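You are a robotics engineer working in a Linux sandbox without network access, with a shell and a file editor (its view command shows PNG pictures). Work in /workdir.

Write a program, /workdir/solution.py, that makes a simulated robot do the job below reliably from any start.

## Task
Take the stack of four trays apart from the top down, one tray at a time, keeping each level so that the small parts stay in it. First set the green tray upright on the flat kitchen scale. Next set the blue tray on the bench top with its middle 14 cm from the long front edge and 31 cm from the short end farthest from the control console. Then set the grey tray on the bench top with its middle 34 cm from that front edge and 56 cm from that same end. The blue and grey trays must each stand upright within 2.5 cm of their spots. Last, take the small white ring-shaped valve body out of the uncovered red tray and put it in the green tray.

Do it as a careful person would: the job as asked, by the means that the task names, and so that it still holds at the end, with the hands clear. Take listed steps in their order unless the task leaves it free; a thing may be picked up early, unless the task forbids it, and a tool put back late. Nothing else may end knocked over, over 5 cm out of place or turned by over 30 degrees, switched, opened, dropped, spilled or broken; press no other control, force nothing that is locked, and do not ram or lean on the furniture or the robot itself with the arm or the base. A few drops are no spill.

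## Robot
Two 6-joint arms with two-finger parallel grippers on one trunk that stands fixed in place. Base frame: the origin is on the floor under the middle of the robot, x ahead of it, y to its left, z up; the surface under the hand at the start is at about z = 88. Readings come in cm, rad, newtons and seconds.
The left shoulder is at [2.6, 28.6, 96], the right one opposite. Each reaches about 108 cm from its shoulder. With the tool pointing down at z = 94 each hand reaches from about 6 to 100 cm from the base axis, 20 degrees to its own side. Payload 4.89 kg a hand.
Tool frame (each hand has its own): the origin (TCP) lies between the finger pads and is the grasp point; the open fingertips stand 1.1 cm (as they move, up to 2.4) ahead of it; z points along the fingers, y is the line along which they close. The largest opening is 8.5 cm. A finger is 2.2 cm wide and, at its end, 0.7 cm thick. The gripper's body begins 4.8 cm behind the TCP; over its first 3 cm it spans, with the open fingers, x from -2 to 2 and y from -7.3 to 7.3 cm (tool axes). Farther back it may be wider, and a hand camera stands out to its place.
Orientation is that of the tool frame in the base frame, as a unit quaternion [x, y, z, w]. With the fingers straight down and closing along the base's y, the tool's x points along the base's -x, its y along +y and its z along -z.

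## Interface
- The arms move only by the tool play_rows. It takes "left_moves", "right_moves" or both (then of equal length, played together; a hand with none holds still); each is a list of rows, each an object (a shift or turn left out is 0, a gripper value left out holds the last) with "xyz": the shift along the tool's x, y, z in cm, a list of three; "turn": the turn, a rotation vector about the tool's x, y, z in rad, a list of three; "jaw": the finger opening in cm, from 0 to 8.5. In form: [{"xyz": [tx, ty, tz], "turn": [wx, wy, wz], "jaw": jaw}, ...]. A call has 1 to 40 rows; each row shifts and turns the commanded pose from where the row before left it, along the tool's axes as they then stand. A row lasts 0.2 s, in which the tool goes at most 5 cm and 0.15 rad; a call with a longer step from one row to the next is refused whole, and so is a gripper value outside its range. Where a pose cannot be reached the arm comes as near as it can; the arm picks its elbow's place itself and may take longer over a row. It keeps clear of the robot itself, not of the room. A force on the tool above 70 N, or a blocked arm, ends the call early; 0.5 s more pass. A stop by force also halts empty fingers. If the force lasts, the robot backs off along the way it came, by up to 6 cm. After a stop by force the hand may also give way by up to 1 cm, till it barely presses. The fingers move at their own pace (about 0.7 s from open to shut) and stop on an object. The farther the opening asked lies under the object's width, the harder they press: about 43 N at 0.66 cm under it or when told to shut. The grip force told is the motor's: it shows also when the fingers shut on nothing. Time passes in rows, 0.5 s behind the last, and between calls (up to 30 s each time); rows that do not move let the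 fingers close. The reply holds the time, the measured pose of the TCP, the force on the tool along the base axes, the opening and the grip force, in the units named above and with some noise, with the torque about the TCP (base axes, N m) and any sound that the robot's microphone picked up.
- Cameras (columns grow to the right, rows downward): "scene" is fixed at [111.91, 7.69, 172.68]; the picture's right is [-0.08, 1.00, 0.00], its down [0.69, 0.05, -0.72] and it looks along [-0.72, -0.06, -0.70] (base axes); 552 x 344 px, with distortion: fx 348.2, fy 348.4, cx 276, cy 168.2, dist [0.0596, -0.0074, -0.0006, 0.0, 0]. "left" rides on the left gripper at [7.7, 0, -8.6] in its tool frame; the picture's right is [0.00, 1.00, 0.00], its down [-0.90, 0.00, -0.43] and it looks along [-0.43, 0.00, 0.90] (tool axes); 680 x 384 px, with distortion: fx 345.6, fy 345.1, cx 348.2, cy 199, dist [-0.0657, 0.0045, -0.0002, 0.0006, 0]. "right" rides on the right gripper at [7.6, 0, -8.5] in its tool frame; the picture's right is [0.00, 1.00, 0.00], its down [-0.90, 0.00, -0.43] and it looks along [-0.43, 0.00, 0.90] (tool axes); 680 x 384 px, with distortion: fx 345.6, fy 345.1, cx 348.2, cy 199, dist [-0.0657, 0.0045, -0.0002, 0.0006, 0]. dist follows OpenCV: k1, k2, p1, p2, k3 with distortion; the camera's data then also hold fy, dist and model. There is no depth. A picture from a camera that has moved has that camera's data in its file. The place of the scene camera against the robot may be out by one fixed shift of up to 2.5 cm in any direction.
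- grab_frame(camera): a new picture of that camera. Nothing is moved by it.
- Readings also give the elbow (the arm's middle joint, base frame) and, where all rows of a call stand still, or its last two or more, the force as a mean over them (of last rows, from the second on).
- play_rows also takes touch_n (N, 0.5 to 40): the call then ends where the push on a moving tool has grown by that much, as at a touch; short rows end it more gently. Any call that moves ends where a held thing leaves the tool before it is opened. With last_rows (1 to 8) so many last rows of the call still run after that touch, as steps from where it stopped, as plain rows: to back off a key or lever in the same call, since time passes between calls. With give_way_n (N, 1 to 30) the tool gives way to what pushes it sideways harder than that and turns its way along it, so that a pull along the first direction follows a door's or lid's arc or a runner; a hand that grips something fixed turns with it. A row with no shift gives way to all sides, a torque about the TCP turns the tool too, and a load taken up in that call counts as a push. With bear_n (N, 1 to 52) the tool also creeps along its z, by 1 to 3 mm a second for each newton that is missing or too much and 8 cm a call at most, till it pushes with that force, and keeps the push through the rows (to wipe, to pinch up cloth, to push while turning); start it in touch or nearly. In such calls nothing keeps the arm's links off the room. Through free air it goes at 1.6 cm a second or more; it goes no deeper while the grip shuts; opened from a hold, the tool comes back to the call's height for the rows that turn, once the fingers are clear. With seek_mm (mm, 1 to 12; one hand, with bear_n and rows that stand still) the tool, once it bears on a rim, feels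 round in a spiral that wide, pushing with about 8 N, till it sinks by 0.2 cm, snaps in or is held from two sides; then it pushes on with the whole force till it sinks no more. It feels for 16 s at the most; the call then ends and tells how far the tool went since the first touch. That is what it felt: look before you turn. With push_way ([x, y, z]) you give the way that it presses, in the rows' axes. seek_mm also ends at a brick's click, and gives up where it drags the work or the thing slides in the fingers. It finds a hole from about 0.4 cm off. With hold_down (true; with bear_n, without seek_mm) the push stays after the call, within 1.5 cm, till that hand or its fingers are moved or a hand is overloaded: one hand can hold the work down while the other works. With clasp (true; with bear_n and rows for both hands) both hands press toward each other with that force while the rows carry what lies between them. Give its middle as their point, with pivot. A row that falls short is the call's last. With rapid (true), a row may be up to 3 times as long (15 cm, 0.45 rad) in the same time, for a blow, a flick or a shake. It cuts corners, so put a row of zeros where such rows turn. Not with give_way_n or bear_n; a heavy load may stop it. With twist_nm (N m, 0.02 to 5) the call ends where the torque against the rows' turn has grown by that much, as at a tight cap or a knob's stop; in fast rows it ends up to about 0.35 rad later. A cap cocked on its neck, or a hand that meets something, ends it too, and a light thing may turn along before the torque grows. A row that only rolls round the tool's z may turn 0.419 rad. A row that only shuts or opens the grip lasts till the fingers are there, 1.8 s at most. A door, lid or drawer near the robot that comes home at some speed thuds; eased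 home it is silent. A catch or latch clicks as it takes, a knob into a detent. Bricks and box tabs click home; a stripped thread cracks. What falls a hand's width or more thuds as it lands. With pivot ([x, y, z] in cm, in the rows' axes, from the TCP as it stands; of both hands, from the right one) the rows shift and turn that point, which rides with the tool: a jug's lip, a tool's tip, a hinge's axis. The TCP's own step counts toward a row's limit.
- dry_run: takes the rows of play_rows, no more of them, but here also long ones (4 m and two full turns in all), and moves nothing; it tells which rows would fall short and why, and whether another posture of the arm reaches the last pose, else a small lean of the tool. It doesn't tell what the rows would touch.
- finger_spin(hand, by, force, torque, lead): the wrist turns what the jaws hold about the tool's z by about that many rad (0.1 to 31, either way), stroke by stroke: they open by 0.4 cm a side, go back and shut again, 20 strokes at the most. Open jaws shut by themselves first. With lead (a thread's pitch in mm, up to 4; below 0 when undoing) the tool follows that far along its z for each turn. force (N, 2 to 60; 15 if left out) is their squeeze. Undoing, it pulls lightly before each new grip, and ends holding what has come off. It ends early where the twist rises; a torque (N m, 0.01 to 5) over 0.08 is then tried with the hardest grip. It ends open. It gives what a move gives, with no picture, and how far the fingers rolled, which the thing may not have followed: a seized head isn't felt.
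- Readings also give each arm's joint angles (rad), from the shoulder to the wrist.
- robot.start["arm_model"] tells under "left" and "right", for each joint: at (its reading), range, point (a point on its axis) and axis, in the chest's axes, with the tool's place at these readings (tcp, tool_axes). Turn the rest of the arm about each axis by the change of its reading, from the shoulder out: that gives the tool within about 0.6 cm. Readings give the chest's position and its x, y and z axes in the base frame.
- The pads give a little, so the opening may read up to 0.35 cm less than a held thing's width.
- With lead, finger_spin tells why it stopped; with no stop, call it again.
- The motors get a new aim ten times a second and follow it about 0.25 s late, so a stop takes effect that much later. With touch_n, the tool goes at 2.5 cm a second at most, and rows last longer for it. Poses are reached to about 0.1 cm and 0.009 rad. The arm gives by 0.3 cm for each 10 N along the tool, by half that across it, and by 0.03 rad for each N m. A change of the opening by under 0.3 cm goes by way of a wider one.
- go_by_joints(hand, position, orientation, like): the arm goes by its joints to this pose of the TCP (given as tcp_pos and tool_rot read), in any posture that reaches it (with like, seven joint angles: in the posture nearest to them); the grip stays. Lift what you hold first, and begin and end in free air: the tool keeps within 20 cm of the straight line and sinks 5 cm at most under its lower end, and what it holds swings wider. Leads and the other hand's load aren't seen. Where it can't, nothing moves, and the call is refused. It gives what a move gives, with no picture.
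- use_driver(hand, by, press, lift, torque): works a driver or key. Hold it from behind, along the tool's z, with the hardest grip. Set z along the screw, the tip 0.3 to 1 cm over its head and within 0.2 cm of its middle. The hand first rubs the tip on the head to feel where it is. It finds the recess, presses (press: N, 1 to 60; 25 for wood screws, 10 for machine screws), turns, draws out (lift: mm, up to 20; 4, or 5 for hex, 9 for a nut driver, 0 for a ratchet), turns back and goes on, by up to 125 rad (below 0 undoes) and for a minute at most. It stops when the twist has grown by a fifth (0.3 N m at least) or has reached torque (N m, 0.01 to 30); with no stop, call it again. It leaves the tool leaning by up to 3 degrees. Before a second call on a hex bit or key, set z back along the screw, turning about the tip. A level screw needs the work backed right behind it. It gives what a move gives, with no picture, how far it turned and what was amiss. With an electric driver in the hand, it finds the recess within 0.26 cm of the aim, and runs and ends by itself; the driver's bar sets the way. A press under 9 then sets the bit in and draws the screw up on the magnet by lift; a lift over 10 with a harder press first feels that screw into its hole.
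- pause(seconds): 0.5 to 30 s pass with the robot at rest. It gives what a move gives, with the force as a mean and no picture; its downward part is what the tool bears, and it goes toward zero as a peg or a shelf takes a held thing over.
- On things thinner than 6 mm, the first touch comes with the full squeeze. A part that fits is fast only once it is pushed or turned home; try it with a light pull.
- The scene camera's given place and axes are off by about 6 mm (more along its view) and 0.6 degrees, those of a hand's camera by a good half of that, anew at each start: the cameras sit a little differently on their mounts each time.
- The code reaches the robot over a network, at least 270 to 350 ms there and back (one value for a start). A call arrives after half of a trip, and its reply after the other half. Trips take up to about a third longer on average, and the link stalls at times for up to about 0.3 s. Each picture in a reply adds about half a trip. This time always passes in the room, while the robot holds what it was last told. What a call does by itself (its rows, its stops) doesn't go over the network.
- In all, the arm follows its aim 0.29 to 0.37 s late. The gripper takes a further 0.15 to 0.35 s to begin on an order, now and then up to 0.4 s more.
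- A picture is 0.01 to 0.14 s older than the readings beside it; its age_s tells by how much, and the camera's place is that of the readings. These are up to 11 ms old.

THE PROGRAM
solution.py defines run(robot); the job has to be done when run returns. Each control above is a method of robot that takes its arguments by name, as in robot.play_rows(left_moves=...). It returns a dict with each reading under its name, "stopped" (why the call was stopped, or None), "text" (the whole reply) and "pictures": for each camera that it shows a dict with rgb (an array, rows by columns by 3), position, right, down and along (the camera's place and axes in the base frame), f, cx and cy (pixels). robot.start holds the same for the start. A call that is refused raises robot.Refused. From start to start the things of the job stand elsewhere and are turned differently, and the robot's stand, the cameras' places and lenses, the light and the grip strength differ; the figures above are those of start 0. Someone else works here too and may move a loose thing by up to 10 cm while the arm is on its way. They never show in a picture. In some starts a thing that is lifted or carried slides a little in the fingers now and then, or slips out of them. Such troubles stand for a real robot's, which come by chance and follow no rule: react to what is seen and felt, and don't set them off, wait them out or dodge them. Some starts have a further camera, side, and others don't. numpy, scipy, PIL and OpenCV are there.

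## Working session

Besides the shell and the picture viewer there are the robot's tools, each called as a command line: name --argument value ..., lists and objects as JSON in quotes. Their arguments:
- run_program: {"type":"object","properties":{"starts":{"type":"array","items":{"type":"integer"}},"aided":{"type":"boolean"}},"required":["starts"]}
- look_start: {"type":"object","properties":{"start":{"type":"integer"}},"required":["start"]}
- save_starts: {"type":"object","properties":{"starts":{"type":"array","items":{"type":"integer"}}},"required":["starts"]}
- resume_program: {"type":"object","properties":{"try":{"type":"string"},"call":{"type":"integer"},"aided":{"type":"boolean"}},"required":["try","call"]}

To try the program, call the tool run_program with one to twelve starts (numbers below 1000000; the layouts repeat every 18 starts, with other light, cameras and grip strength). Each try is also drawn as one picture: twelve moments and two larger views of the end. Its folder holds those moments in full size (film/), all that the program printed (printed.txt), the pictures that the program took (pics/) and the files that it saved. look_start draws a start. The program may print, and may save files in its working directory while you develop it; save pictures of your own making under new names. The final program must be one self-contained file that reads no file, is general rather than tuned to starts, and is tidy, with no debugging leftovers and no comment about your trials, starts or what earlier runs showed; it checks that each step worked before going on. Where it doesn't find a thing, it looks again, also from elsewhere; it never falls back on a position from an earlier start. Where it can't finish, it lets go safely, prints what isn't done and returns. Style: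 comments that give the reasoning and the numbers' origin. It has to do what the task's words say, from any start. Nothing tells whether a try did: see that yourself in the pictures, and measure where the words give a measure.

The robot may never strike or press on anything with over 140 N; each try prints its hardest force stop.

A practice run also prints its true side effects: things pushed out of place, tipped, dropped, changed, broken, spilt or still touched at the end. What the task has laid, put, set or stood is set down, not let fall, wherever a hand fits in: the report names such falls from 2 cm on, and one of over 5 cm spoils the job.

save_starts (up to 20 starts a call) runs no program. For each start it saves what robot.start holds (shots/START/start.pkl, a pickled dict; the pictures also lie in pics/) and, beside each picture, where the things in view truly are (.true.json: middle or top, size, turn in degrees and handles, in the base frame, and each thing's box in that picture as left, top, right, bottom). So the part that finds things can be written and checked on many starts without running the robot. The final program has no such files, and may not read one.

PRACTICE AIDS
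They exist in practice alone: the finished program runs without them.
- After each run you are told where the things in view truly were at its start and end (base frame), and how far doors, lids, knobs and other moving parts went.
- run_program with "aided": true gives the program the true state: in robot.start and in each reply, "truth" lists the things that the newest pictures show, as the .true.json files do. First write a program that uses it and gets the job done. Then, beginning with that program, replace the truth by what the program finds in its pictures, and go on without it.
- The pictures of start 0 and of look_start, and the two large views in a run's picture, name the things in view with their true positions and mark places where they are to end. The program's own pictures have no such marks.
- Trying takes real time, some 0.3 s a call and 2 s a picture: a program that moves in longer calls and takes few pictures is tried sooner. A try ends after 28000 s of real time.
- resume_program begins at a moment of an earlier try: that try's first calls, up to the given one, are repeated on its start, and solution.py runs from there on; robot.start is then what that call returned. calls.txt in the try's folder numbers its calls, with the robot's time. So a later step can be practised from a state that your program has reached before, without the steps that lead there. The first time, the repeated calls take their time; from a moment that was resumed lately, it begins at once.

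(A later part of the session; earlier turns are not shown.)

View /tmp/h.png

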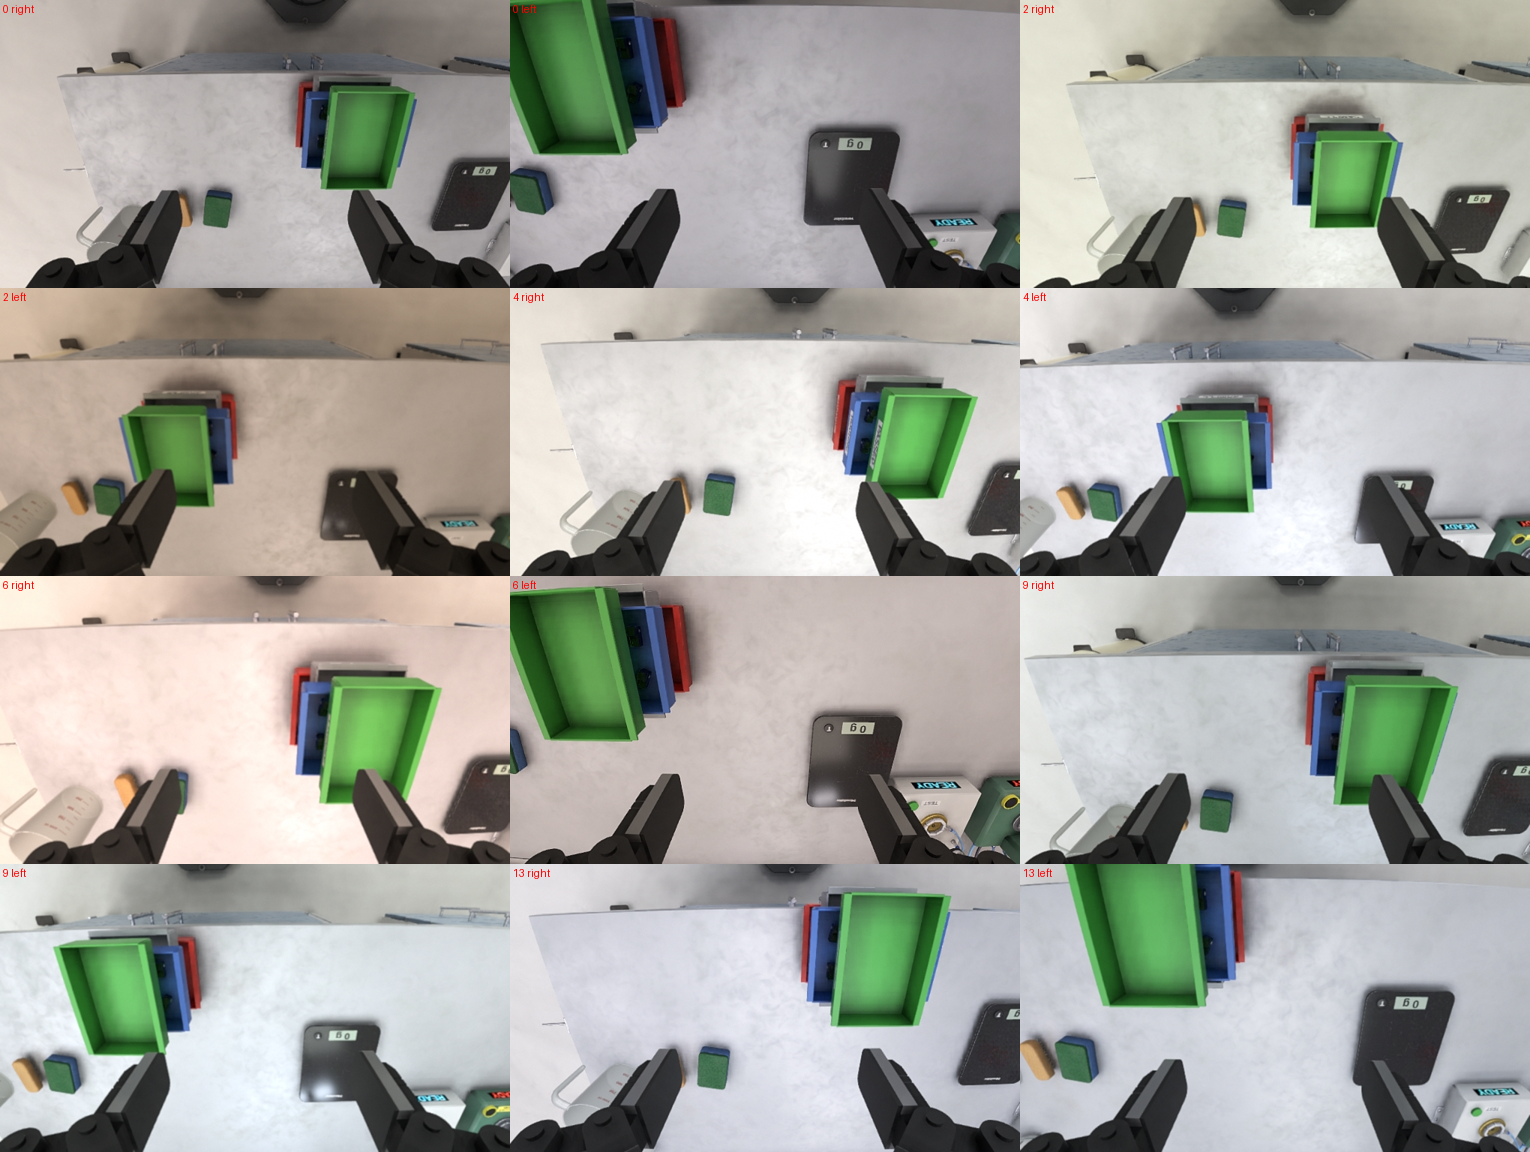

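look_start --start 4

```text
clock: 0.0
left_tcp_pos: [32.21, 21.66, 131.27]
left_tool_rot: [0.0, 1.0, 0.0, 0.0]
left_contact_force: [-0.2, -0.1, -0.4]
left_moment: [0.0, 0.0, 0.0]
left_width: 8.54
left_grip_force: 0.0
left_joint angles: [0.244, -0.33, 0.0, 1.388, 1.056, 1.571, 0.244]
left_elbow: [-7.51, 44.84, 136.42]
right_tcp_pos: [37.24, -10.92, 129.24]
right_tool_rot: [0.0, 1.0, 0.0, 0.0]
right_contact_force: [0.8, 0.3, -0.3]
right_moment: [-0.01, 0.0, 0.02]
right_width: 8.55
right_grip_force: 0.0
right_joint angles: [0.475, -0.098, 0.0, 1.272, 1.175, 1.571, 0.475]
right_elbow: [1.93, -43.11, 138.5]
chest position: [0.01, 0.0, 96.0]
chest axes: [[1.0, -0.0002, 0.0], [0.0002, 1.0, 0.0], [0.0, 0.0, 1.0]]
pictures: runs/002_start4/pics/000_scene.png, runs/002_start4/pics/000_right.png, runs/002_start4/pics/000_left.png, runs/002_start4/pics/000_side.png
```

View /workdir/runs/002_start4/pics/000_right.png

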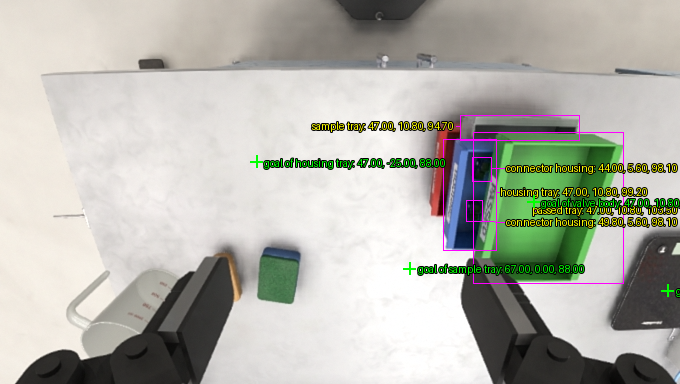

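View /workdir/shots/4/pics/000_side.png

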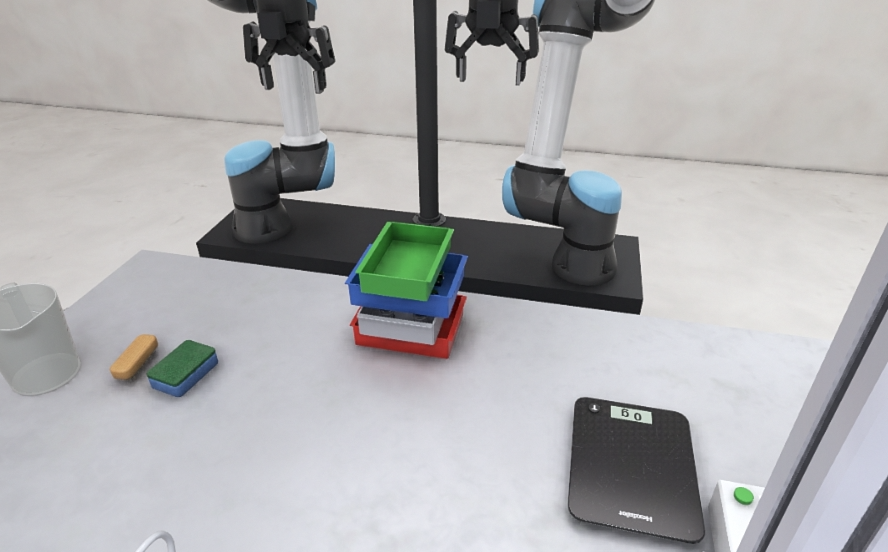

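```bash
cd /workdir; mkdir -p dev; cat > dev/motion0.py <<'E'
import numpy as np, pickle, cv2, time
from scipy.spatial.transform import Rotation as Rot
DOWN=np.diag([-1.,1,-1])
def down(yaw=0.,pitch=0.):
    return Rot.from_euler('z',yaw).as_matrix()@Rot.from_euler('y',pitch).as_matrix()@DOWN
class Bot:
    def __init__(s,robot):
        s.r=robot; s.last=robot.start; s.n=0
    def pose(s,h):
        return np.array(s.last[h+'_tcp_pos'],float), Rot.from_quat(s.last[h+'_tool_rot']).as_matrix()
    def rows(s,h,p,R,step=4.,turn=0.12,jaw=None):
        p0,R0=s.pose(h)
        if R is None: R=R0
        rv=Rot.from_matrix(R0.T@R).as_rotvec()
        n=int(max(1,np.ceil(np.linalg.norm(p-p0)/step),np.ceil(np.linalg.norm(rv)/turn)))
        out=[];Rc=R0
        for i in range(n):
            row={'xyz':(Rc.T@(p-p0)/n).tolist(),'turn':(rv/n).tolist()}
            if jaw is not None: row['jaw']=jaw
            out.append(row); Rc=Rc@Rot.from_rotvec(rv/n).as_matrix()
        return out
    def move(s,h,p,R=None,step=4.,turn=0.12,jaw=None,**k):
        p=np.array(p,float)
        rows=s.rows(h,p,R,step,turn,jaw)
        for i in range(0,len(rows),40):
            s.last=s.r.play_rows(**{h+'_moves':rows[i:i+40]},**k)
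        l=s.last
        print(h,'->',p.round(2),'at',l[h+'_tcp_pos'],l[h+'_tool_rot'],'F',l[h+'_contact_force'],'M',l[h+'_moment'],'w',l[h+'_width'],l[h+'_grip_force'],l['stopped'],list(l.get('pictures',{})),l['clock'])
        return l
    def jaw(s,h,w,n=1):
        s.last=s.r.play_rows(**{h+'_moves':[{'jaw':w}]*n}); l=s.last
        print(h,'jaw',w,l[h+'_tcp_pos'],'F',l[h+'_contact_force'],'M',l[h+'_moment'],'w',l[h+'_width'],l[h+'_grip_force'],l['stopped'],l['clock'])
    def look(s,c,name):
        l=s.r.grab_frame(camera=c)
        p=l['pictures'][c]
        pickle.dump((p,l.get('truth')),open(f'{name}.pkl','wb'))
        cv2.imwrite(f'{name}.png',p['rgb'][...,::-1])
        return l
E
cat dev/motion0.py > solution.py; cat >> solution.py <<'E'
def run(robot):
    b=Bot(robot)
    T=robot.start['truth']
    print(type(T)); print(str(T)[:600])
    things=T if isinstance(T,list) else T['things']
    g=[t for t in things if t['name']=='passed tray'][0]
    c=np.array(g['centre'])
    b.move('left',[40,40,125],down(0))
    l=b.move('right',c+[0,0,16],down(0)); print(l['text']); print(l.keys())
    l=b.look('right','a'); print(l['text']); print(l.keys())
    b.move('right',c+[0,-18,8],down(np.pi/2,0))
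    b.look('right','b')
    b.move('right',c+[0,-18,4],down(np.pi/2,-0.7))
    b.look('right','c')
    b.move('right',c+[0,-18,12],down(np.pi/4,0))
    b.look('right','d')
E
```

```text
(no output)
```

run_program --starts '[4]' --aided true

```text
start 4: the program ran to its end; ended at 16 s after 9 calls; force stops 0; side effects: none; picture: runs/003_start4/film.png
truly, at the start (base frame, cm): passed tray middle [47.0, 10.8, 103.5], turned 0.0 degrees; kitchen scale pan top [71.8, 49.8, 89.8], turned -90.0 degrees; housing tray middle [47.0, 10.8, 99.2], turned 0.0 degrees; bench top top [55.0, 40.0, 88.0], turned -90.0 degrees; sample tray middle [47.0, 10.8, 94.7], turned -90.0 degrees; valve body middle [47.0, 10.8, 89.4], turned -90.0 degrees; connector housing middle [44.0, 15.6, 98.1], turned -2.0 degrees; connector housing middle [44.0, 5.6, 98.1], turned -9.0 degrees; connector housing middle [44.0, 10.6, 98.1], turned 8.0 degrees; connector housing middle [49.8, 5.6, 98.1], turned 3.0 degrees; connector housing middle [49.8, 15.6, 98.1], turned -27.0 degrees; valve body middle [51.0, 7.8, 94.0], turned -39.0 degrees; valve body middle [51.0, 13.8, 94.0], turned -56.0 degrees
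truly, at the end (base frame, cm): passed tray middle [47.0, 10.8, 103.5], turned 0.0 degrees; kitchen scale pan top [71.8, 49.8, 89.8], turned -90.0 degrees; housing tray middle [47.0, 10.8, 99.2], turned 0.0 degrees; bench top top [55.0, 40.0, 88.0], turned -90.0 degrees; sample tray middle [47.0, 10.8, 94.7], turned -90.0 degrees; valve body middle [47.0, 10.8, 89.4], turned -90.0 degrees; connector housing middle [49.8, 5.6, 98.1], turned 3.0 degrees; connector housing middle [44.0, 5.6, 98.1], turned -9.0 degrees; connector housing middle [44.0, 10.6, 98.1], turned 8.0 degrees; valve body middle [51.0, 7.8, 94.0], turned -39.0 degrees; connector housing middle [44.0, 15.6, 98.1], turned -2.0 degrees; connector housing middle [49.8, 15.6, 98.1], turned -27.0 degrees; valve body middle [51.0, 13.8, 94.0], turned -56.0 degrees; scrap tray middle [47.0, 10.8, 90.2], turned 0.0 degrees; sponge middle [67.0, -23.0, 89.6]; nail brush middle [67.0, -32.0, 89.7], turned 5.0 degrees
truly, parts that move: kitchen scale tare button slides from 0 (shut) to 2 (open) mm: -0 at the start, -0 to -0 on the way, -0 at the end
t': 0, 'foot_top_z': [101.5, 105.5]}, {'name': 'kitchen scale pan', 'top': [71.8, 49.8, 89.8], 'size': [14.6, 14.0], 'yaw': -90.0}, {'name': 'housing tray', 'centre': [47.0, 10.8, 99.2], 'size': [13.3, 18.6, 4.5], 'yaw': 0.0, 'tilt': 0, 'foot_top_z': [97.0, 101.5]}, {'name': 'bench top', 'top': [55.0, 40.0, 88.0], 'size': [160.0, 34.0], 'yaw': -90.0}, {'name': 'sample tray', 'centre': [47.0, 10.8, 94.7], 'size': [13.3, 18.6, 4.5], 'yaw': -90.0, 'tilt': 0, 'foot_top_z': [92.5, 97.0]}, {'name': 'va
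left -> [ 40.  40. 125.] at [39.93, 39.98, 124.99] [0.0, 1.0, -0.002, -0.001] F [0.0, -0.9, 0.2] M [0.04, 0.0, -0.01] w 8.54 0.0 None [] 2.1
right -> [ 47.   10.8 119.5] at [47.04, 10.78, 119.43] [0.0, 1.0, -0.001, 0.0] F [-1.0, 0.3, 0.1] M [0.01, -0.02, 0.03] w 8.55 0.0 None [] 4.5
clock: 4.5
left_tcp_pos: [39.93, 39.97, 125.04]
left_tool_rot: [0.0, 1.0, 0.0, 0.0]
left_contact_force: [0.0, 0.1, -0.3]
left_moment: [-0.01, 0.01, 0.01]
left_width: 8.54
left_grip_force: 0.2
left_joint angles: [-0.346, -0.374, 0.0, 1.588, 1.216, 1.571, -0.346]
left_elbow: [-8.14, 36.21, 135.68]
right_tcp_pos: [47.04, 10.78, 119.43]
right_tool_rot: [0.0, 1.0, -0.001, 0.0]
right_contact_force: [-1.0, 0.3, 0.1]
right_moment: [0.01, -0.02, 0.03]
right_width: 8.55
right_grip_force: 0.0
right_joint angles: [0.709, 0.422, 0.0, 0.92, 1.34, 1.573, 0.709]
right_elbow: [18.73, -30.08, 134.67]
right joints allow a turn about the tool's z of: [2.269, -3.665]
chest position: [-0.01, -0.01, 96.0]
chest axes: [[1.0, 0.0001, 0.0002], [-0.0001, 1.0, 0.0002], [-0.0002, -0.0002, 1.0]]
dict_keys(['stopped', 'text', 'clock', 'left_tcp_pos', 'left_tool_rot', 'left_contact_force', 'left_moment', 'left_width', 'left_grip_force', 'left_joint angles', 'left_elbow', 'right_tcp_pos', 'right_tool_rot', 'right_contact_force', 'right_moment', 'right_width', 'right_grip_force', 'right_joint angles', 'right_elbow', "right joints allow a turn about the tool's z of", 'chest position', 'chest axes', 'truth', 'pictures'])
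taken
dict_keys(['stopped', 'text', 'taken', 'truth', 'pictures'])
right -> [ 47.   -7.2 111.5] at [47.0, -7.18, 111.49] [0.708, -0.706, -0.002, 0.0] F [0.5, 0.2, 0.7] M [0.01, -0.01, -0.01] w 8.55 0.1 None [] 8.9
right -> [ 47.   -7.2 107.5] at [47.05, -7.21, 107.57] [-0.664, 0.665, 0.242, 0.243] F [0.4, 0.6, -0.1] M [0.04, 0.02, 0.01] w 8.55 0.1 None [] 11.7
right -> [ 47.   -7.2 115.5] at [46.96, -7.19, 115.38] [-0.383, 0.924, 0.0, 0.001] F [0.1, 0.0, 0.0] M [-0.02, 0.01, 0.0] w 8.55 0.0 None [] 15.1
```

```bash
cd /workdir; ls -R runs/003_start4 | head -50; cat runs/003_start4/calls.txt; cat > dev/mont.py <<'E'
import sys, cv2, numpy as np
def mont(files,out,cols=2,scale=1.0):
    ims=[cv2.imread(f) if isinstance(f,str) else f for f in files]
    h=max(i.shape[0] for i in ims); w=max(i.shape[1] for i in ims)
    rows=(len(ims)+cols-1)//cols
    M=np.zeros((h*rows,w*cols,3),np.uint8)
    for k,i in enumerate(ims):
        M[k//cols*h:k//cols*h+i.shape[0],k%cols*w:k%cols*w+i.shape[1]]=i
    if scale!=1: M=cv2.resize(M,None,fx=scale,fy=scale,interpolation=cv2.INTER_AREA if scale<1 else cv2.INTER_CUBIC)
    cv2.imwrite(out,M)
if __name__=='__main__':
    mont(sys.argv[3:],'/tmp/m.png',int(sys.argv[1]),float(sys.argv[2]))
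E
cd runs/003_start4; python3 ../../dev/mont.py 2 1.2 $(find . -name 'a.png') $(find . -name 'b.png') $(find . -name 'c.png') $(find . -name 'd.png')
```

```text
runs/003_start4:
a.pkl
a.png
b.pkl
b.png
c.pkl
c.png
calls.txt
d.pkl
d.png
film
film.png
pics
printed.txt
solution.py

runs/003_start4/film:
00_0s.png
01_0s.png
02_9s.png
03_9s.png
04_9s.png
05_9s.png
06_15s.png
07_15s.png
08_15s.png
09_15s.png
10_16s.png
11_16s.png

runs/003_start4/pics:
000_left.json
000_left.png
000_right.json
000_right.png
000_scene.json
000_scene.png
000_side.json
000_side.png
003_right.json
003_right.png
006_right.json
006_right.png
008_right.json
008_right.png
011_right.json
011_right.png
1 2.1 s play_rows
2 4.5 s play_rows
3 4.8 s grab_frame
4 8.9 s play_rows
5 9.3 s grab_frame
6 11.7 s play_rows
7 12.1 s grab_frame
8 15.1 s play_rows
9 15.5 s grab_frame
```

View /tmp/m.png

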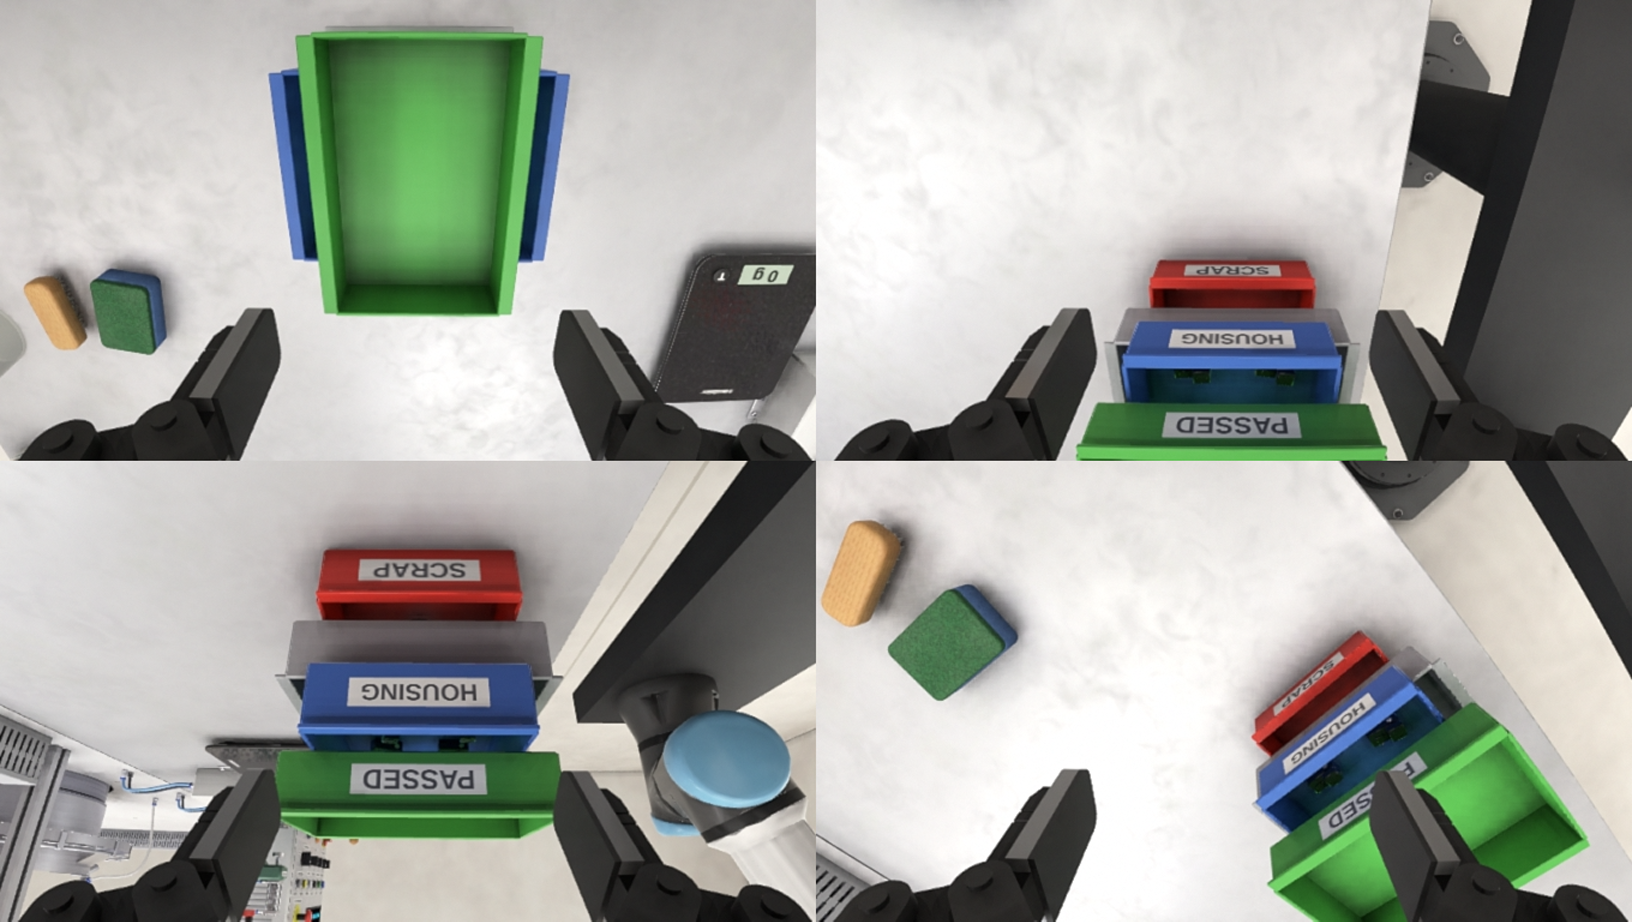

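```bash
cd /workdir; cat dev/motion0.py > solution.py; cat >> solution.py <<'E'
def find(l,name):
    T=l['truth']; T=T if isinstance(T,list) else T['things']
    return [t for t in T if t['name']==name]
def show(l,*names):
    for n in names:
        for t in find(l,n): print('   TRUE',n,t.get('centre',t.get('top')),t.get('yaw'),t.get('tilt'))
def run(robot):
    b=Bot(robot); S=robot.start
    bench=np.array(find(S,'bench top')[0]['top']); fx,ey=bench[0]-22,bench[1]-96
    pan=np.array(find(S,'kitchen scale pan')[0]['top'])
    def tray(h,name,off,yaw,dest,yaw2,tag,via):
        c=np.array(find(S,name)[0]['centre'])
        b.move(h,[c[0],c[1],c[2]+20],down(0),jaw=8.5)
        l=b.look(h,tag+'0'); show(l,name)
        t=find(l,name)[0]; c=np.array(t['centre']); top=t['foot_top_z'][1]; H=t['size'][2]
        g=np.array([c[0]+off[0],c[1]+off[1],top-0.3])
        b.move(h,g+[0,0,9],down(yaw),jaw=8.5)
        l=b.look(h,tag+'1'); show(l,name)
        b.move(h,g+[0,0,4],down(yaw),jaw=2.2)
        l=b.look(h,tag+'2'); show(l,name)
        b.move(h,g,down(yaw),touch_n=6)
        b.jaw(h,0)
        l=b.look(h,tag+'3'); show(l,name)
        b.move(h,g+[0,0,2],down(yaw),step=0.7)
        b.last=l=robot.pause(seconds=1); print(l[h+'_contact_force'],l[h+'_moment'])
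        l=b.look(h,tag+'4'); show(l,name)
        o=Rot.from_euler('z',yaw2-yaw).as_matrix()@np.array([off[0],off[1],0])
        d=np.array(dest)+o+[0,0,H-0.3]
        b.move(h,g+[0,0,2]+via,down(yaw),step=2)
        l=b.look(h,tag+'5'); show(l,name)
        b.move(h,d+[0,0,3],down(yaw2),step=2)
        b.last=l=robot.pause(seconds=1); print(l[h+'_contact_force'],l[h+'_moment'])
        l=b.look(h,tag+'6'); show(l,name)
        b.move(h,d-[0,0,1],down(yaw2),step=0.3,touch_n=4)
        l=b.look(h,tag+'7'); show(l,name)
        b.jaw(h,2.0)
        b.move(h,d+[0,0,6],down(yaw2),step=2)
        b.move(h,np.array(dest)+[0,0,22],down(0),jaw=8.5)
        l=b.look(h,tag+'8'); show(l,name)
    b.move('right',[40,-35,125],down(0))
    tray('left','passed tray',[-8.52,0],-np.pi/2,pan,0,'g',[0,20,0])
    b.move('left',[45,40,125],down(0))
    tray('right','housing tray',[-6.52,0],np.pi/2,[fx+14,ey+31,88],np.pi/2,'b',[0,-22,0])
    tray('right','sample tray',[0,-6.52],0,[fx+34,ey+56,88],0,'y',[18,0,0])
    b.move('right',[40,-35,125],down(0))
    c=np.array(find(S,'passed tray')[0]['centre'])
    b.move('left',[c[0],c[1],110],down(0))
    l=b.look('left','v0'); show(l,'valve body','scrap tray')
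    v=min((np.array(t['centre']) for t in find(l,'valve body')),key=lambda p:np.linalg.norm(p[:2]-c[:2]))
    b.move('left',v+[0,0,10],down(0),jaw=4.5)
    l=b.look('left','v1')
    b.move('left',v+[0,0,1.4],down(0),step=1,touch_n=5)
    b.jaw('left',1.8)
    l=b.look('left','v2')
    b.move('left',v+[0,0,11],down(0),step=2)
    l=b.look('left','v3'); show(l,'valve body')
    b.move('left',pan+[0,0,9],down(0),step=3)
    l=b.look('left','v4'); show(l,'valve body')
    b.move('left',pan+[0,0,2],down(0),step=0.5,touch_n=3)
    b.jaw('left',4.5)
    b.move('left',pan+[0,0,20],down(0),step=3)
    l=b.look('left','v5'); show(l,'valve body','passed tray')
E
```

```text
(no output)
```

run_program --starts '[4]' --aided true

```text
start 4: the program ran to its end; ended at 155 s after 87 calls; force stops 0; side effects: none; picture: runs/004_start4/film.png
truly, at the start (base frame, cm): passed tray middle [47.0, 10.8, 103.5], turned 0.0 degrees; kitchen scale pan top [71.8, 49.8, 89.8], turned -90.0 degrees; housing tray middle [47.0, 10.8, 99.2], turned 0.0 degrees; bench top top [55.0, 40.0, 88.0], turned -90.0 degrees; sample tray middle [47.0, 10.8, 94.7], turned -90.0 degrees; valve body middle [47.0, 10.8, 89.4], turned -90.0 degrees; connector housing middle [44.0, 15.6, 98.1], turned -2.0 degrees; connector housing middle [44.0, 5.6, 98.1], turned -9.0 degrees; connector housing middle [44.0, 10.6, 98.1], turned 8.0 degrees; connector housing middle [49.8, 5.6, 98.1], turned 3.0 degrees; connector housing middle [49.8, 15.6, 98.1], turned -27.0 degrees; valve body middle [51.0, 7.8, 94.0], turned -39.0 degrees; valve body middle [51.0, 13.8, 94.0], turned -56.0 degrees
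truly, at the end (base frame, cm): passed tray middle [71.8, 49.8, 91.8], turned 90.0 degrees; kitchen scale pan top [71.8, 49.8, 89.8], turned -90.0 degrees; housing tray middle [47.0, -25.0, 90.2], turned 0.0 degrees; bench top top [55.0, 40.0, 88.0], turned -90.0 degrees; sample tray middle [67.1, 0.0, 90.2], turned -90.0 degrees; valve body middle [71.8, 49.9, 91.2], turned -90.0 degrees; seal test button middle [76.5, 62.0, 94.5], slid to -0.0 (shut 0.0, open 0.4); kitchen scale middle [70.0, 49.8, 88.9], turned -90.0 degrees; sealing screw middle [81.7, 68.0, 113.8], turned to 0.0 degrees (shut 0.0, open 1980.0); pressure plate middle [82.0, 68.0, 102.9], slid to 0.0 (shut 0.0, open 5.2); sealing pad middle [82.0, 68.0, 101.8], slid to -0.0 (shut 0.0, open 0.4); kitchen scale tare button middle [61.4, 44.3, 89.9], slid to -0.0 (shut 0.0, open 0.2); connector housing middle [44.1, -30.2, 89.1], turned -9.0 degrees; connector housing middle [44.1, -25.2, 89.1], turned 8.0 degrees; connector housing middle [49.9, -30.1, 89.1], turned 4.0 degrees; connector housing middle [49.9, -25.1, 89.1], turned -15.0 degrees
truly, parts that move: kitchen scale tare button slides from 0 (shut) to 2 (open) mm: -0 at the start, -0 to -0 on the way, -0 at the end; seal test button slides from 0 (shut) to 4 (open) mm: -0 at the start, -0 to -0 on the way, -0 at the end; pressure plate slides from 0 (shut) to 52 (open) mm: 0 at the start, 0 to 0 on the way, 0 at the end; sealing screw turns from 0 (shut) to 1980 (open) degrees: 0 at the start, 0 to 0 on the way, 0 at the end; sealing pad slides from 0 (shut) to 4 (open) mm: -0 at the start, -0 to -0 on the way, -0 at the end
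 -90.0 0
right jaw 2.0 [67.04, -6.51, 92.22] F [-0.6, 0.5, -0.2] M [-0.02, 0.0, 0.0] w 2.01 0.0 None 118.6
right -> [67.   -6.52 98.2 ] at [66.97, -6.58, 98.11] [-0.002, 1.0, -0.002, 0.0] F [0.0, -0.4, -0.4] M [0.0, -0.05, 0.02] w 2.01 0.1 None [] 120.1
right -> [ 67.   0. 110.] at [67.1, -0.02, 110.05] [-0.003, 1.0, 0.003, -0.002] F [-0.2, 0.5, 0.1] M [0.03, -0.04, 0.01] w 8.52 0.0 None [] 121.9
   TRUE sample tray [67.1, 0.0, 90.2] -90.0 0
right -> [ 40. -35. 125.] at [39.72, -34.73, 125.0] [0.001, 1.0, 0.001, 0.001] F [0.3, -0.2, -0.3] M [-0.04, 0.01, 0.0] w 8.52 0.1 None [] 125.9
left -> [ 47.   10.8 110. ] at [46.84, 10.85, 110.04] [0.0, 1.0, 0.004, 0.0] F [-0.3, 0.4, 0.1] M [0.0, 0.01, -0.03] w 8.48 0.2 None [] 128.7
   TRUE valve body [47.0, 10.8, 89.4] -90.0 0
   TRUE valve body [62.6, -3.0, 89.5] -73.0 0
   TRUE valve body [71.1, 2.9, 89.5] -56.0 0
   TRUE valve body [71.1, -3.1, 89.5] -39.0 0
   TRUE scrap tray [47.0, 10.8, 90.2] 0.0 0
left -> [47.  10.8 99.4] at [47.05, 10.61, 99.4] [0.0, 1.0, -0.003, -0.001] F [0.5, 0.8, -0.8] M [0.02, 0.01, -0.02] w 4.49 0.1 None [] 130.8
left -> [47.  10.8 90.8] at [47.02, 10.81, 90.75] [0.0, 1.0, -0.002, 0.003] F [0.4, -0.2, 0.3] M [0.01, 0.04, 0.01] w 4.49 0.0 None [] 135.9
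left jaw 1.8 [47.04, 10.81, 90.76] F [0.3, 0.4, -0.6] M [0.0, 0.04, 0.01] w 2.53 26.2 None 138.1
left -> [ 47.   10.8 100.4] at [47.09, 10.75, 100.37] [0.0, 1.0, 0.002, -0.003] F [-0.1, 0.0, -0.1] M [0.01, -0.01, -0.02] w 2.53 26.8 None [] 140.7
   TRUE valve body [47.1, 10.8, 99.1] -90.0 1
   TRUE valve body [62.6, -3.0, 89.5] -73.0 0
   TRUE valve body [71.1, 2.9, 89.5] -56.0 0
   TRUE valve body [71.1, -3.1, 89.5] -39.0 0
left -> [71.8 49.8 98.8] at [71.68, 49.83, 98.89] [0.0, 1.0, -0.001, 0.003] F [1.2, -0.2, -0.1] M [0.04, -0.02, 0.01] w 2.53 26.7 None [] 145.5
   TRUE valve body [71.7, 49.8, 97.5] -90.0 0
left -> [71.8 49.8 91.8] at [71.85, 49.86, 92.56] [0.0, 1.0, 0.003, -0.001] F [-0.1, -0.2, 0.1] M [-0.01, 0.02, 0.01] w 2.53 26.8 stopped in row 15 (left hand): the force on the tool changed by as much as was asked; the commanded pose now lies on the row's line, as far along as the tool got [] 150.1
left jaw 4.5 [71.85, 49.86, 92.56] F [0.4, 1.0, 0.0] M [-0.01, 0.02, -0.02] w 4.48 0.0 None 151.8
left -> [ 71.8  49.8 109.8] at [71.82, 49.91, 109.7] [0.0, 1.0, -0.003, -0.001] F [-0.4, -0.1, 0.1] M [0.03, -0.02, 0.01] w 4.48 0.1 None [] 154.0
   TRUE valve body [71.8, 49.9, 91.2] -90.0 0
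   TRUE passed tray [71.8, 49.8, 91.8] 90.0 0
```

```bash
cd /workdir/runs/004_start4; cut -c1-190 printed.txt | head -85; python3 ../../dev/mont.py 4 0.6 g0.png g1.png g2.png g4.png g6.png g8.png b0.png b1.png b4.png b6.png b8.png y0.png y1.png y4.png y6.png y8.png v0.png v1.png v3.png v5.png
```

```text
right -> [ 40. -35. 125.] at [39.93, -34.98, 125.03] [0.0, 1.0, 0.001, 0.0] F [0.5, -0.5, -0.5] M [0.0, 0.03, -0.02] w 8.55 0.1 None [] 2.5
left -> [ 47.   10.8 123.5] at [46.88, 10.79, 123.43] [0.0, 1.0, 0.001, -0.001] F [0.0, 0.3, -0.8] M [0.0, -0.01, -0.02] w 8.54 0.1 None [] 4.5
   TRUE passed tray [47.0, 10.8, 103.5] 0.0 0
left -> [ 38.48  10.8  114.2 ] at [38.55, 10.77, 114.25] [0.708, 0.706, -0.001, -0.001] F [0.5, -0.5, -0.4] M [-0.02, 0.01, -0.01] w 8.54 0.0 None [] 8.9
   TRUE passed tray [47.0, 10.8, 103.5] 0.0 0
left -> [ 38.48  10.8  109.2 ] at [38.49, 10.74, 109.24] [0.707, 0.708, 0.001, 0.001] F [0.4, 0.3, -0.5] M [0.01, -0.04, 0.03] w 2.2 0.0 None [] 11.5
   TRUE passed tray [47.0, 10.8, 103.5] 0.0 0
left -> [ 38.48  10.8  105.2 ] at [38.5, 10.79, 105.1] [0.707, 0.708, 0.001, 0.001] F [0.0, 0.2, -0.2] M [-0.03, -0.03, 0.01] w 2.2 0.1 None [] 14.7
left jaw 0 [38.5, 10.79, 105.09] F [0.1, -0.4, 0.0] M [0.03, 0.04, -0.02] w 0.29 22.1 None 16.3
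   TRUE passed tray [47.0, 10.8, 103.5] 0.0 0
left -> [ 38.48  10.8  107.2 ] at [38.44, 10.83, 107.29] [0.707, 0.708, -0.001, -0.001] F [-0.1, 0.7, -1.3] M [0.02, 0.11, 0.01] w 0.29 22.4 None [] 18.7
[0.0, -0.8, -1.3] [0.03, 0.11, 0.02]
   TRUE passed tray [46.9, 10.8, 105.6] 0.0 0
left -> [ 38.48  30.8  107.2 ] at [38.5, 30.91, 107.21] [0.707, 0.707, -0.001, 0.0] F [0.3, -0.5, 0.1] M [0.04, 0.11, 0.02] w 0.29 22.0 None [] 24.2
   TRUE passed tray [47.0, 30.9, 105.5] 0.0 0
left -> [71.8  41.28 96.5 ] at [71.84, 41.31, 96.72] [-0.001, 1.0, 0.001, 0.005] F [0.9, 0.0, -0.6] M [-0.08, 0.02, -0.01] w 0.29 22.2 None [] 29.5
[-0.9, 0.0, -1.2] [-0.08, 0.01, -0.02]
   TRUE passed tray [71.8, 49.8, 95.1] 90.0 0
left -> [71.8  41.28 92.5 ] at [71.8, 41.33, 93.4] [0.0, 1.0, 0.001, 0.001] F [1.1, 1.0, 1.3] M [0.0, 0.02, 0.03] w 0.29 22.3 stopped in row 13 (left hand): the force on the tool changed by 
   TRUE passed tray [71.8, 49.8, 91.8] 90.0 0
left jaw 2.0 [71.79, 41.34, 93.41] F [1.0, 0.0, 1.0] M [-0.01, -0.01, -0.04] w 2.01 0.1 None 37.7
left -> [71.8  41.28 99.5 ] at [71.8, 41.35, 99.41] [0.0, 1.0, -0.002, -0.002] F [-0.3, -0.2, 0.3] M [0.01, -0.03, 0.01] w 2.01 0.1 None [] 39.6
left -> [ 71.8  49.8 111.8] at [71.85, 49.73, 111.91] [0.0, 1.0, -0.002, 0.0] F [-0.4, 0.2, -0.1] M [0.02, -0.02, -0.01] w 8.48 0.1 None [] 42.0
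   TRUE passed tray [71.8, 49.8, 91.8] 90.0 0
left -> [ 45.  40. 125.] at [45.0, 39.91, 124.9] [0.0, 1.0, 0.002, 0.002] F [0.4, 0.9, -0.5] M [-0.04, 0.03, -0.01] w 8.48 0.1 None [] 45.2
right -> [ 47.   10.8 119.2] at [46.94, 10.73, 119.29] [0.0, 1.0, -0.002, 0.0] F [-0.9, -0.1, -0.2] M [0.01, -0.01, 0.02] w 8.55 0.1 None [] 48.6
   TRUE housing tray [47.0, 10.8, 99.2] 0.0 0
right -> [ 40.48  10.8  110.2 ] at [40.54, 10.89, 110.13] [0.707, -0.707, 0.001, 0.001] F [0.4, -0.2, 0.0] M [-0.03, 0.04, 0.0] w 8.55 0.1 None [] 53.0
   TRUE housing tray [47.0, 10.8, 99.2] 0.0 0
right -> [ 40.48  10.8  105.2 ] at [40.48, 10.79, 105.2] [-0.706, 0.708, 0.003, 0.003] F [0.4, 0.1, 0.4] M [-0.04, -0.03, -0.02] w 2.14 0.1 None [] 55.6
   TRUE housing tray [47.0, 10.8, 99.2] 0.0 0
right -> [ 40.48  10.8  101.2 ] at [40.41, 10.71, 101.19] [0.709, -0.705, 0.001, -0.001] F [-0.2, -0.7, -0.1] M [-0.03, 0.01, 0.0] w 2.14 0.0 None [] 58.8
right jaw 0 [40.45, 10.74, 101.22] F [0.0, -0.4, 0.2] M [-0.02, -0.03, -0.05] w 0.29 22.3 None 60.5
   TRUE housing tray [47.0, 10.8, 99.2] 0.0 0
right -> [ 40.48  10.8  103.2 ] at [40.44, 10.88, 103.18] [-0.706, 0.708, 0.001, 0.001] F [0.5, -0.4, -0.7] M [0.0, 0.09, -0.03] w 0.29 22.1 None [] 62.7
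[0.7, 0.4, -1.2] [0.0, 0.11, 0.03]
   TRUE housing tray [47.0, 10.9, 101.2] 0.0 0
right -> [ 40.48 -11.2  103.2 ] at [40.54, -11.18, 103.29] [-0.706, 0.708, 0.001, 0.001] F [0.6, -0.2, -1.9] M [0.01, 0.1, -0.01] w 0.29 22.2 None [] 68.5
   TRUE housing tray [47.0, -11.2, 101.3] 0.0 0
right -> [ 40.48 -25.    95.2 ] at [40.58, -25.15, 95.19] [-0.707, 0.708, -0.001, 0.0] F [0.1, 0.1, -1.3] M [-0.01, 0.09, -0.04] w 0.29 22.7 None [] 71.9
[0.1, -0.1, -1.0] [0.0, 0.04, -0.01]
   TRUE housing tray [47.1, -25.1, 92.7] 0.0 0
right -> [ 40.48 -25.    91.2 ] at [40.53, -25.05, 92.71] [0.71, -0.704, 0.002, 0.001] F [0.4, 0.5, 0.4] M [0.11, 0.06, -0.06] w 0.29 22.0 stopped in row 11 (right hand): the force on the to
   TRUE housing tray [47.0, -25.0, 90.2] 0.0 0
right jaw 2.0 [40.45, -24.96, 92.72] F [0.6, -0.7, 0.2] M [-0.02, -0.01, -0.02] w 1.99 0.0 None 79.7
right -> [ 40.48 -25.    98.2 ] at [40.57, -25.02, 98.29] [-0.706, 0.708, -0.001, 0.0] F [0.5, 0.1, -0.2] M [-0.03, 0.01, 0.03] w 1.99 0.1 None [] 81.3
right -> [ 47. -25. 110.] at [47.01, -25.11, 109.91] [0.003, 1.0, 0.0, 0.0] F [-0.5, -0.4, -0.3] M [0.01, -0.02, -0.02] w 8.54 0.1 None [] 85.1
   TRUE housing tray [47.0, -25.0, 90.2] 0.0 0
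right -> [ 47.   10.8 114.7] at [46.95, 10.82, 114.79] [-0.003, 1.0, 0.001, -0.002] F [0.4, -0.2, 0.5] M [0.03, -0.01, -0.01] w 8.54 0.0 None [] 89.5
   TRUE sample tray [47.0, 10.8, 94.7] -90.0 0
right -> [ 47.     4.28 105.7 ] at [46.97, 4.27, 105.66] [0.002, 1.0, 0.001, -0.001] F [0.4, -0.2, 0.2] M [0.04, 0.03, 0.0] w 8.54 0.2 None [] 91.7
   TRUE sample tray [47.0, 10.8, 94.7] -90.0 0
right -> [ 47.     4.28 100.7 ] at [47.03, 4.35, 100.77] [0.002, 1.0, -0.002, 0.0] F [-0.7, 0.5, 0.9] M [-0.01, 0.0, -0.01] w 2.25 0.1 None [] 95.1
   TRUE sample tray [47.0, 10.8, 94.7] -90.0 0
right -> [47.    4.28 96.7 ] at [46.99, 4.21, 96.65] [-0.003, 1.0, -0.002, 0.0] F [-0.3, 0.3, 0.0] M [-0.02, 0.02, -0.01] w 2.25 0.1 None [] 98.2
right jaw 0 [46.97, 4.19, 96.69] F [0.8, -0.4, -0.3] M [-0.02, -0.05, -0.04] w 0.27 22.9 None 100.0
   TRUE sample tray [47.0, 10.7, 94.7] -90.0 0
right -> [47.    4.28 98.7 ] at [46.98, 4.3, 98.66] [0.003, 1.0, -0.001, -0.002] F [0.2, 0.4, -1.8] M [-0.08, -0.01, -0.03] w 0.27 22.6 None [] 102.2
[-0.3, 0.1, -1.1] [-0.1, -0.03, 0.01]
   TRUE sample tray [47.1, 10.8, 96.7] -90.0 1
right -> [65.    4.28 98.7 ] at [64.96, 4.39, 98.74] [-0.003, 1.0, 0.001, 0.001] F [-0.2, 0.4, 0.1] M [-0.09, 0.01, -0.03] w 0.27 22.3 None [] 107.7
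   TRUE sample tray [64.9, 10.9, 96.8] -90.0 0
right -> [67.   -6.52 95.2 ] at [67.07, -6.58, 95.2] [0.002, 1.0, -0.002, -0.002] F [-0.3, 0.3, -0.2] M [-0.12, -0.03, 0.03] w 0.27 22.7 None [] 110.4
[-0.8, 0.8, -1.9] [-0.08, -0.02, -0.01]
   TRUE sample tray [67.1, -0.1, 93.2] -90.0 1
right -> [67.   -6.52 91.2 ] at [67.04, -6.51, 92.21] [0.002, 1.0, 0.001, 0.003] F [-0.9, -0.2, 0.7] M [-0.06, -0.09, -0.02] w 0.27 22.3 stopped in row 13 (right hand): the force on the tool
   TRUE sample tray [67.1, 0.0, 90.3] -90.0 0
right jaw 2.0 [67.04, -6.51, 92.22] F [-0.6, 0.5, -0.2] M [-0.02, 0.0, 0.0] w 2.01 0.0 None 118.6
right -> [67.   -6.52 98.2 ] at [66.97, -6.58, 98.11] [-0.002, 1.0, -0.002, 0.0] F [0.0, -0.4, -0.4] M [0.0, -0.05, 0.02] w 2.01 0.1 None [] 120.1
right -> [ 67.   0. 110.] at [67.1, -0.02, 110.05] [-0.003, 1.0, 0.003, -0.002] F [-0.2, 0.5, 0.1] M [0.03, -0.04, 0.01] w 8.52 0.0 None [] 121.9
   TRUE sample tray [67.1, 0.0, 90.2] -90.0 0
right -> [ 40. -35. 125.] at [39.72, -34.73, 125.0] [0.001, 1.0, 0.001, 0.001] F [0.3, -0.2, -0.3] M [-0.04, 0.01, 0.0] w 8.52 0.1 None [] 125.9
left -> [ 47.   10.8 110. ] at [46.84, 10.85, 110.04] [0.0, 1.0, 0.004, 0.0] F [-0.3, 0.4, 0.1] M [0.0, 0.01, -0.03] w 8.48 0.2 None [] 128.7
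   TRUE valve body [47.0, 10.8, 89.4] -90.0 0
   TRUE valve body [62.6, -3.0, 89.5] -73.0 0
   TRUE valve body [71.1, 2.9, 89.5] -56.0 0
   TRUE valve body [71.1, -3.1, 89.5] -39.0 0
   TRUE scrap tray [47.0, 10.8, 90.2] 0.0 0
left -> [47.  10.8 99.4] at [47.05, 10.61, 99.4] [0.0, 1.0, -0.003, -0.001] F [0.5, 0.8, -0.8] M [0.02, 0.01, -0.02] w 4.49 0.1 None [] 130.8
left -> [47.  10.8 90.8] at [47.02, 10.81, 90.75] [0.0, 1.0, -0.002, 0.003] F [0.4, -0.2, 0.3] M [0.01, 0.04, 0.01] w 4.49 0.0 None [] 135.9
left jaw 1.8 [47.04, 10.81, 90.76] F [0.3, 0.4, -0.6] M [0.0, 0.04, 0.01] w 2.53 26.2 None 138.1
left -> [ 47.   10.8 100.4] at [47.09, 10.75, 100.37] [0.0, 1.0, 0.002, -0.003] F [-0.1, 0.0, -0.1] M [0.01, -0.01, -0.02] w 2.53 26.8 None [] 140.7
   TRUE valve body [47.1, 10.8, 99.1] -90.0 1
   TRUE valve body [62.6, -3.0, 89.5] -73.0 0
   TRUE valve body [71.1, 2.9, 89.5] -56.0 0
```

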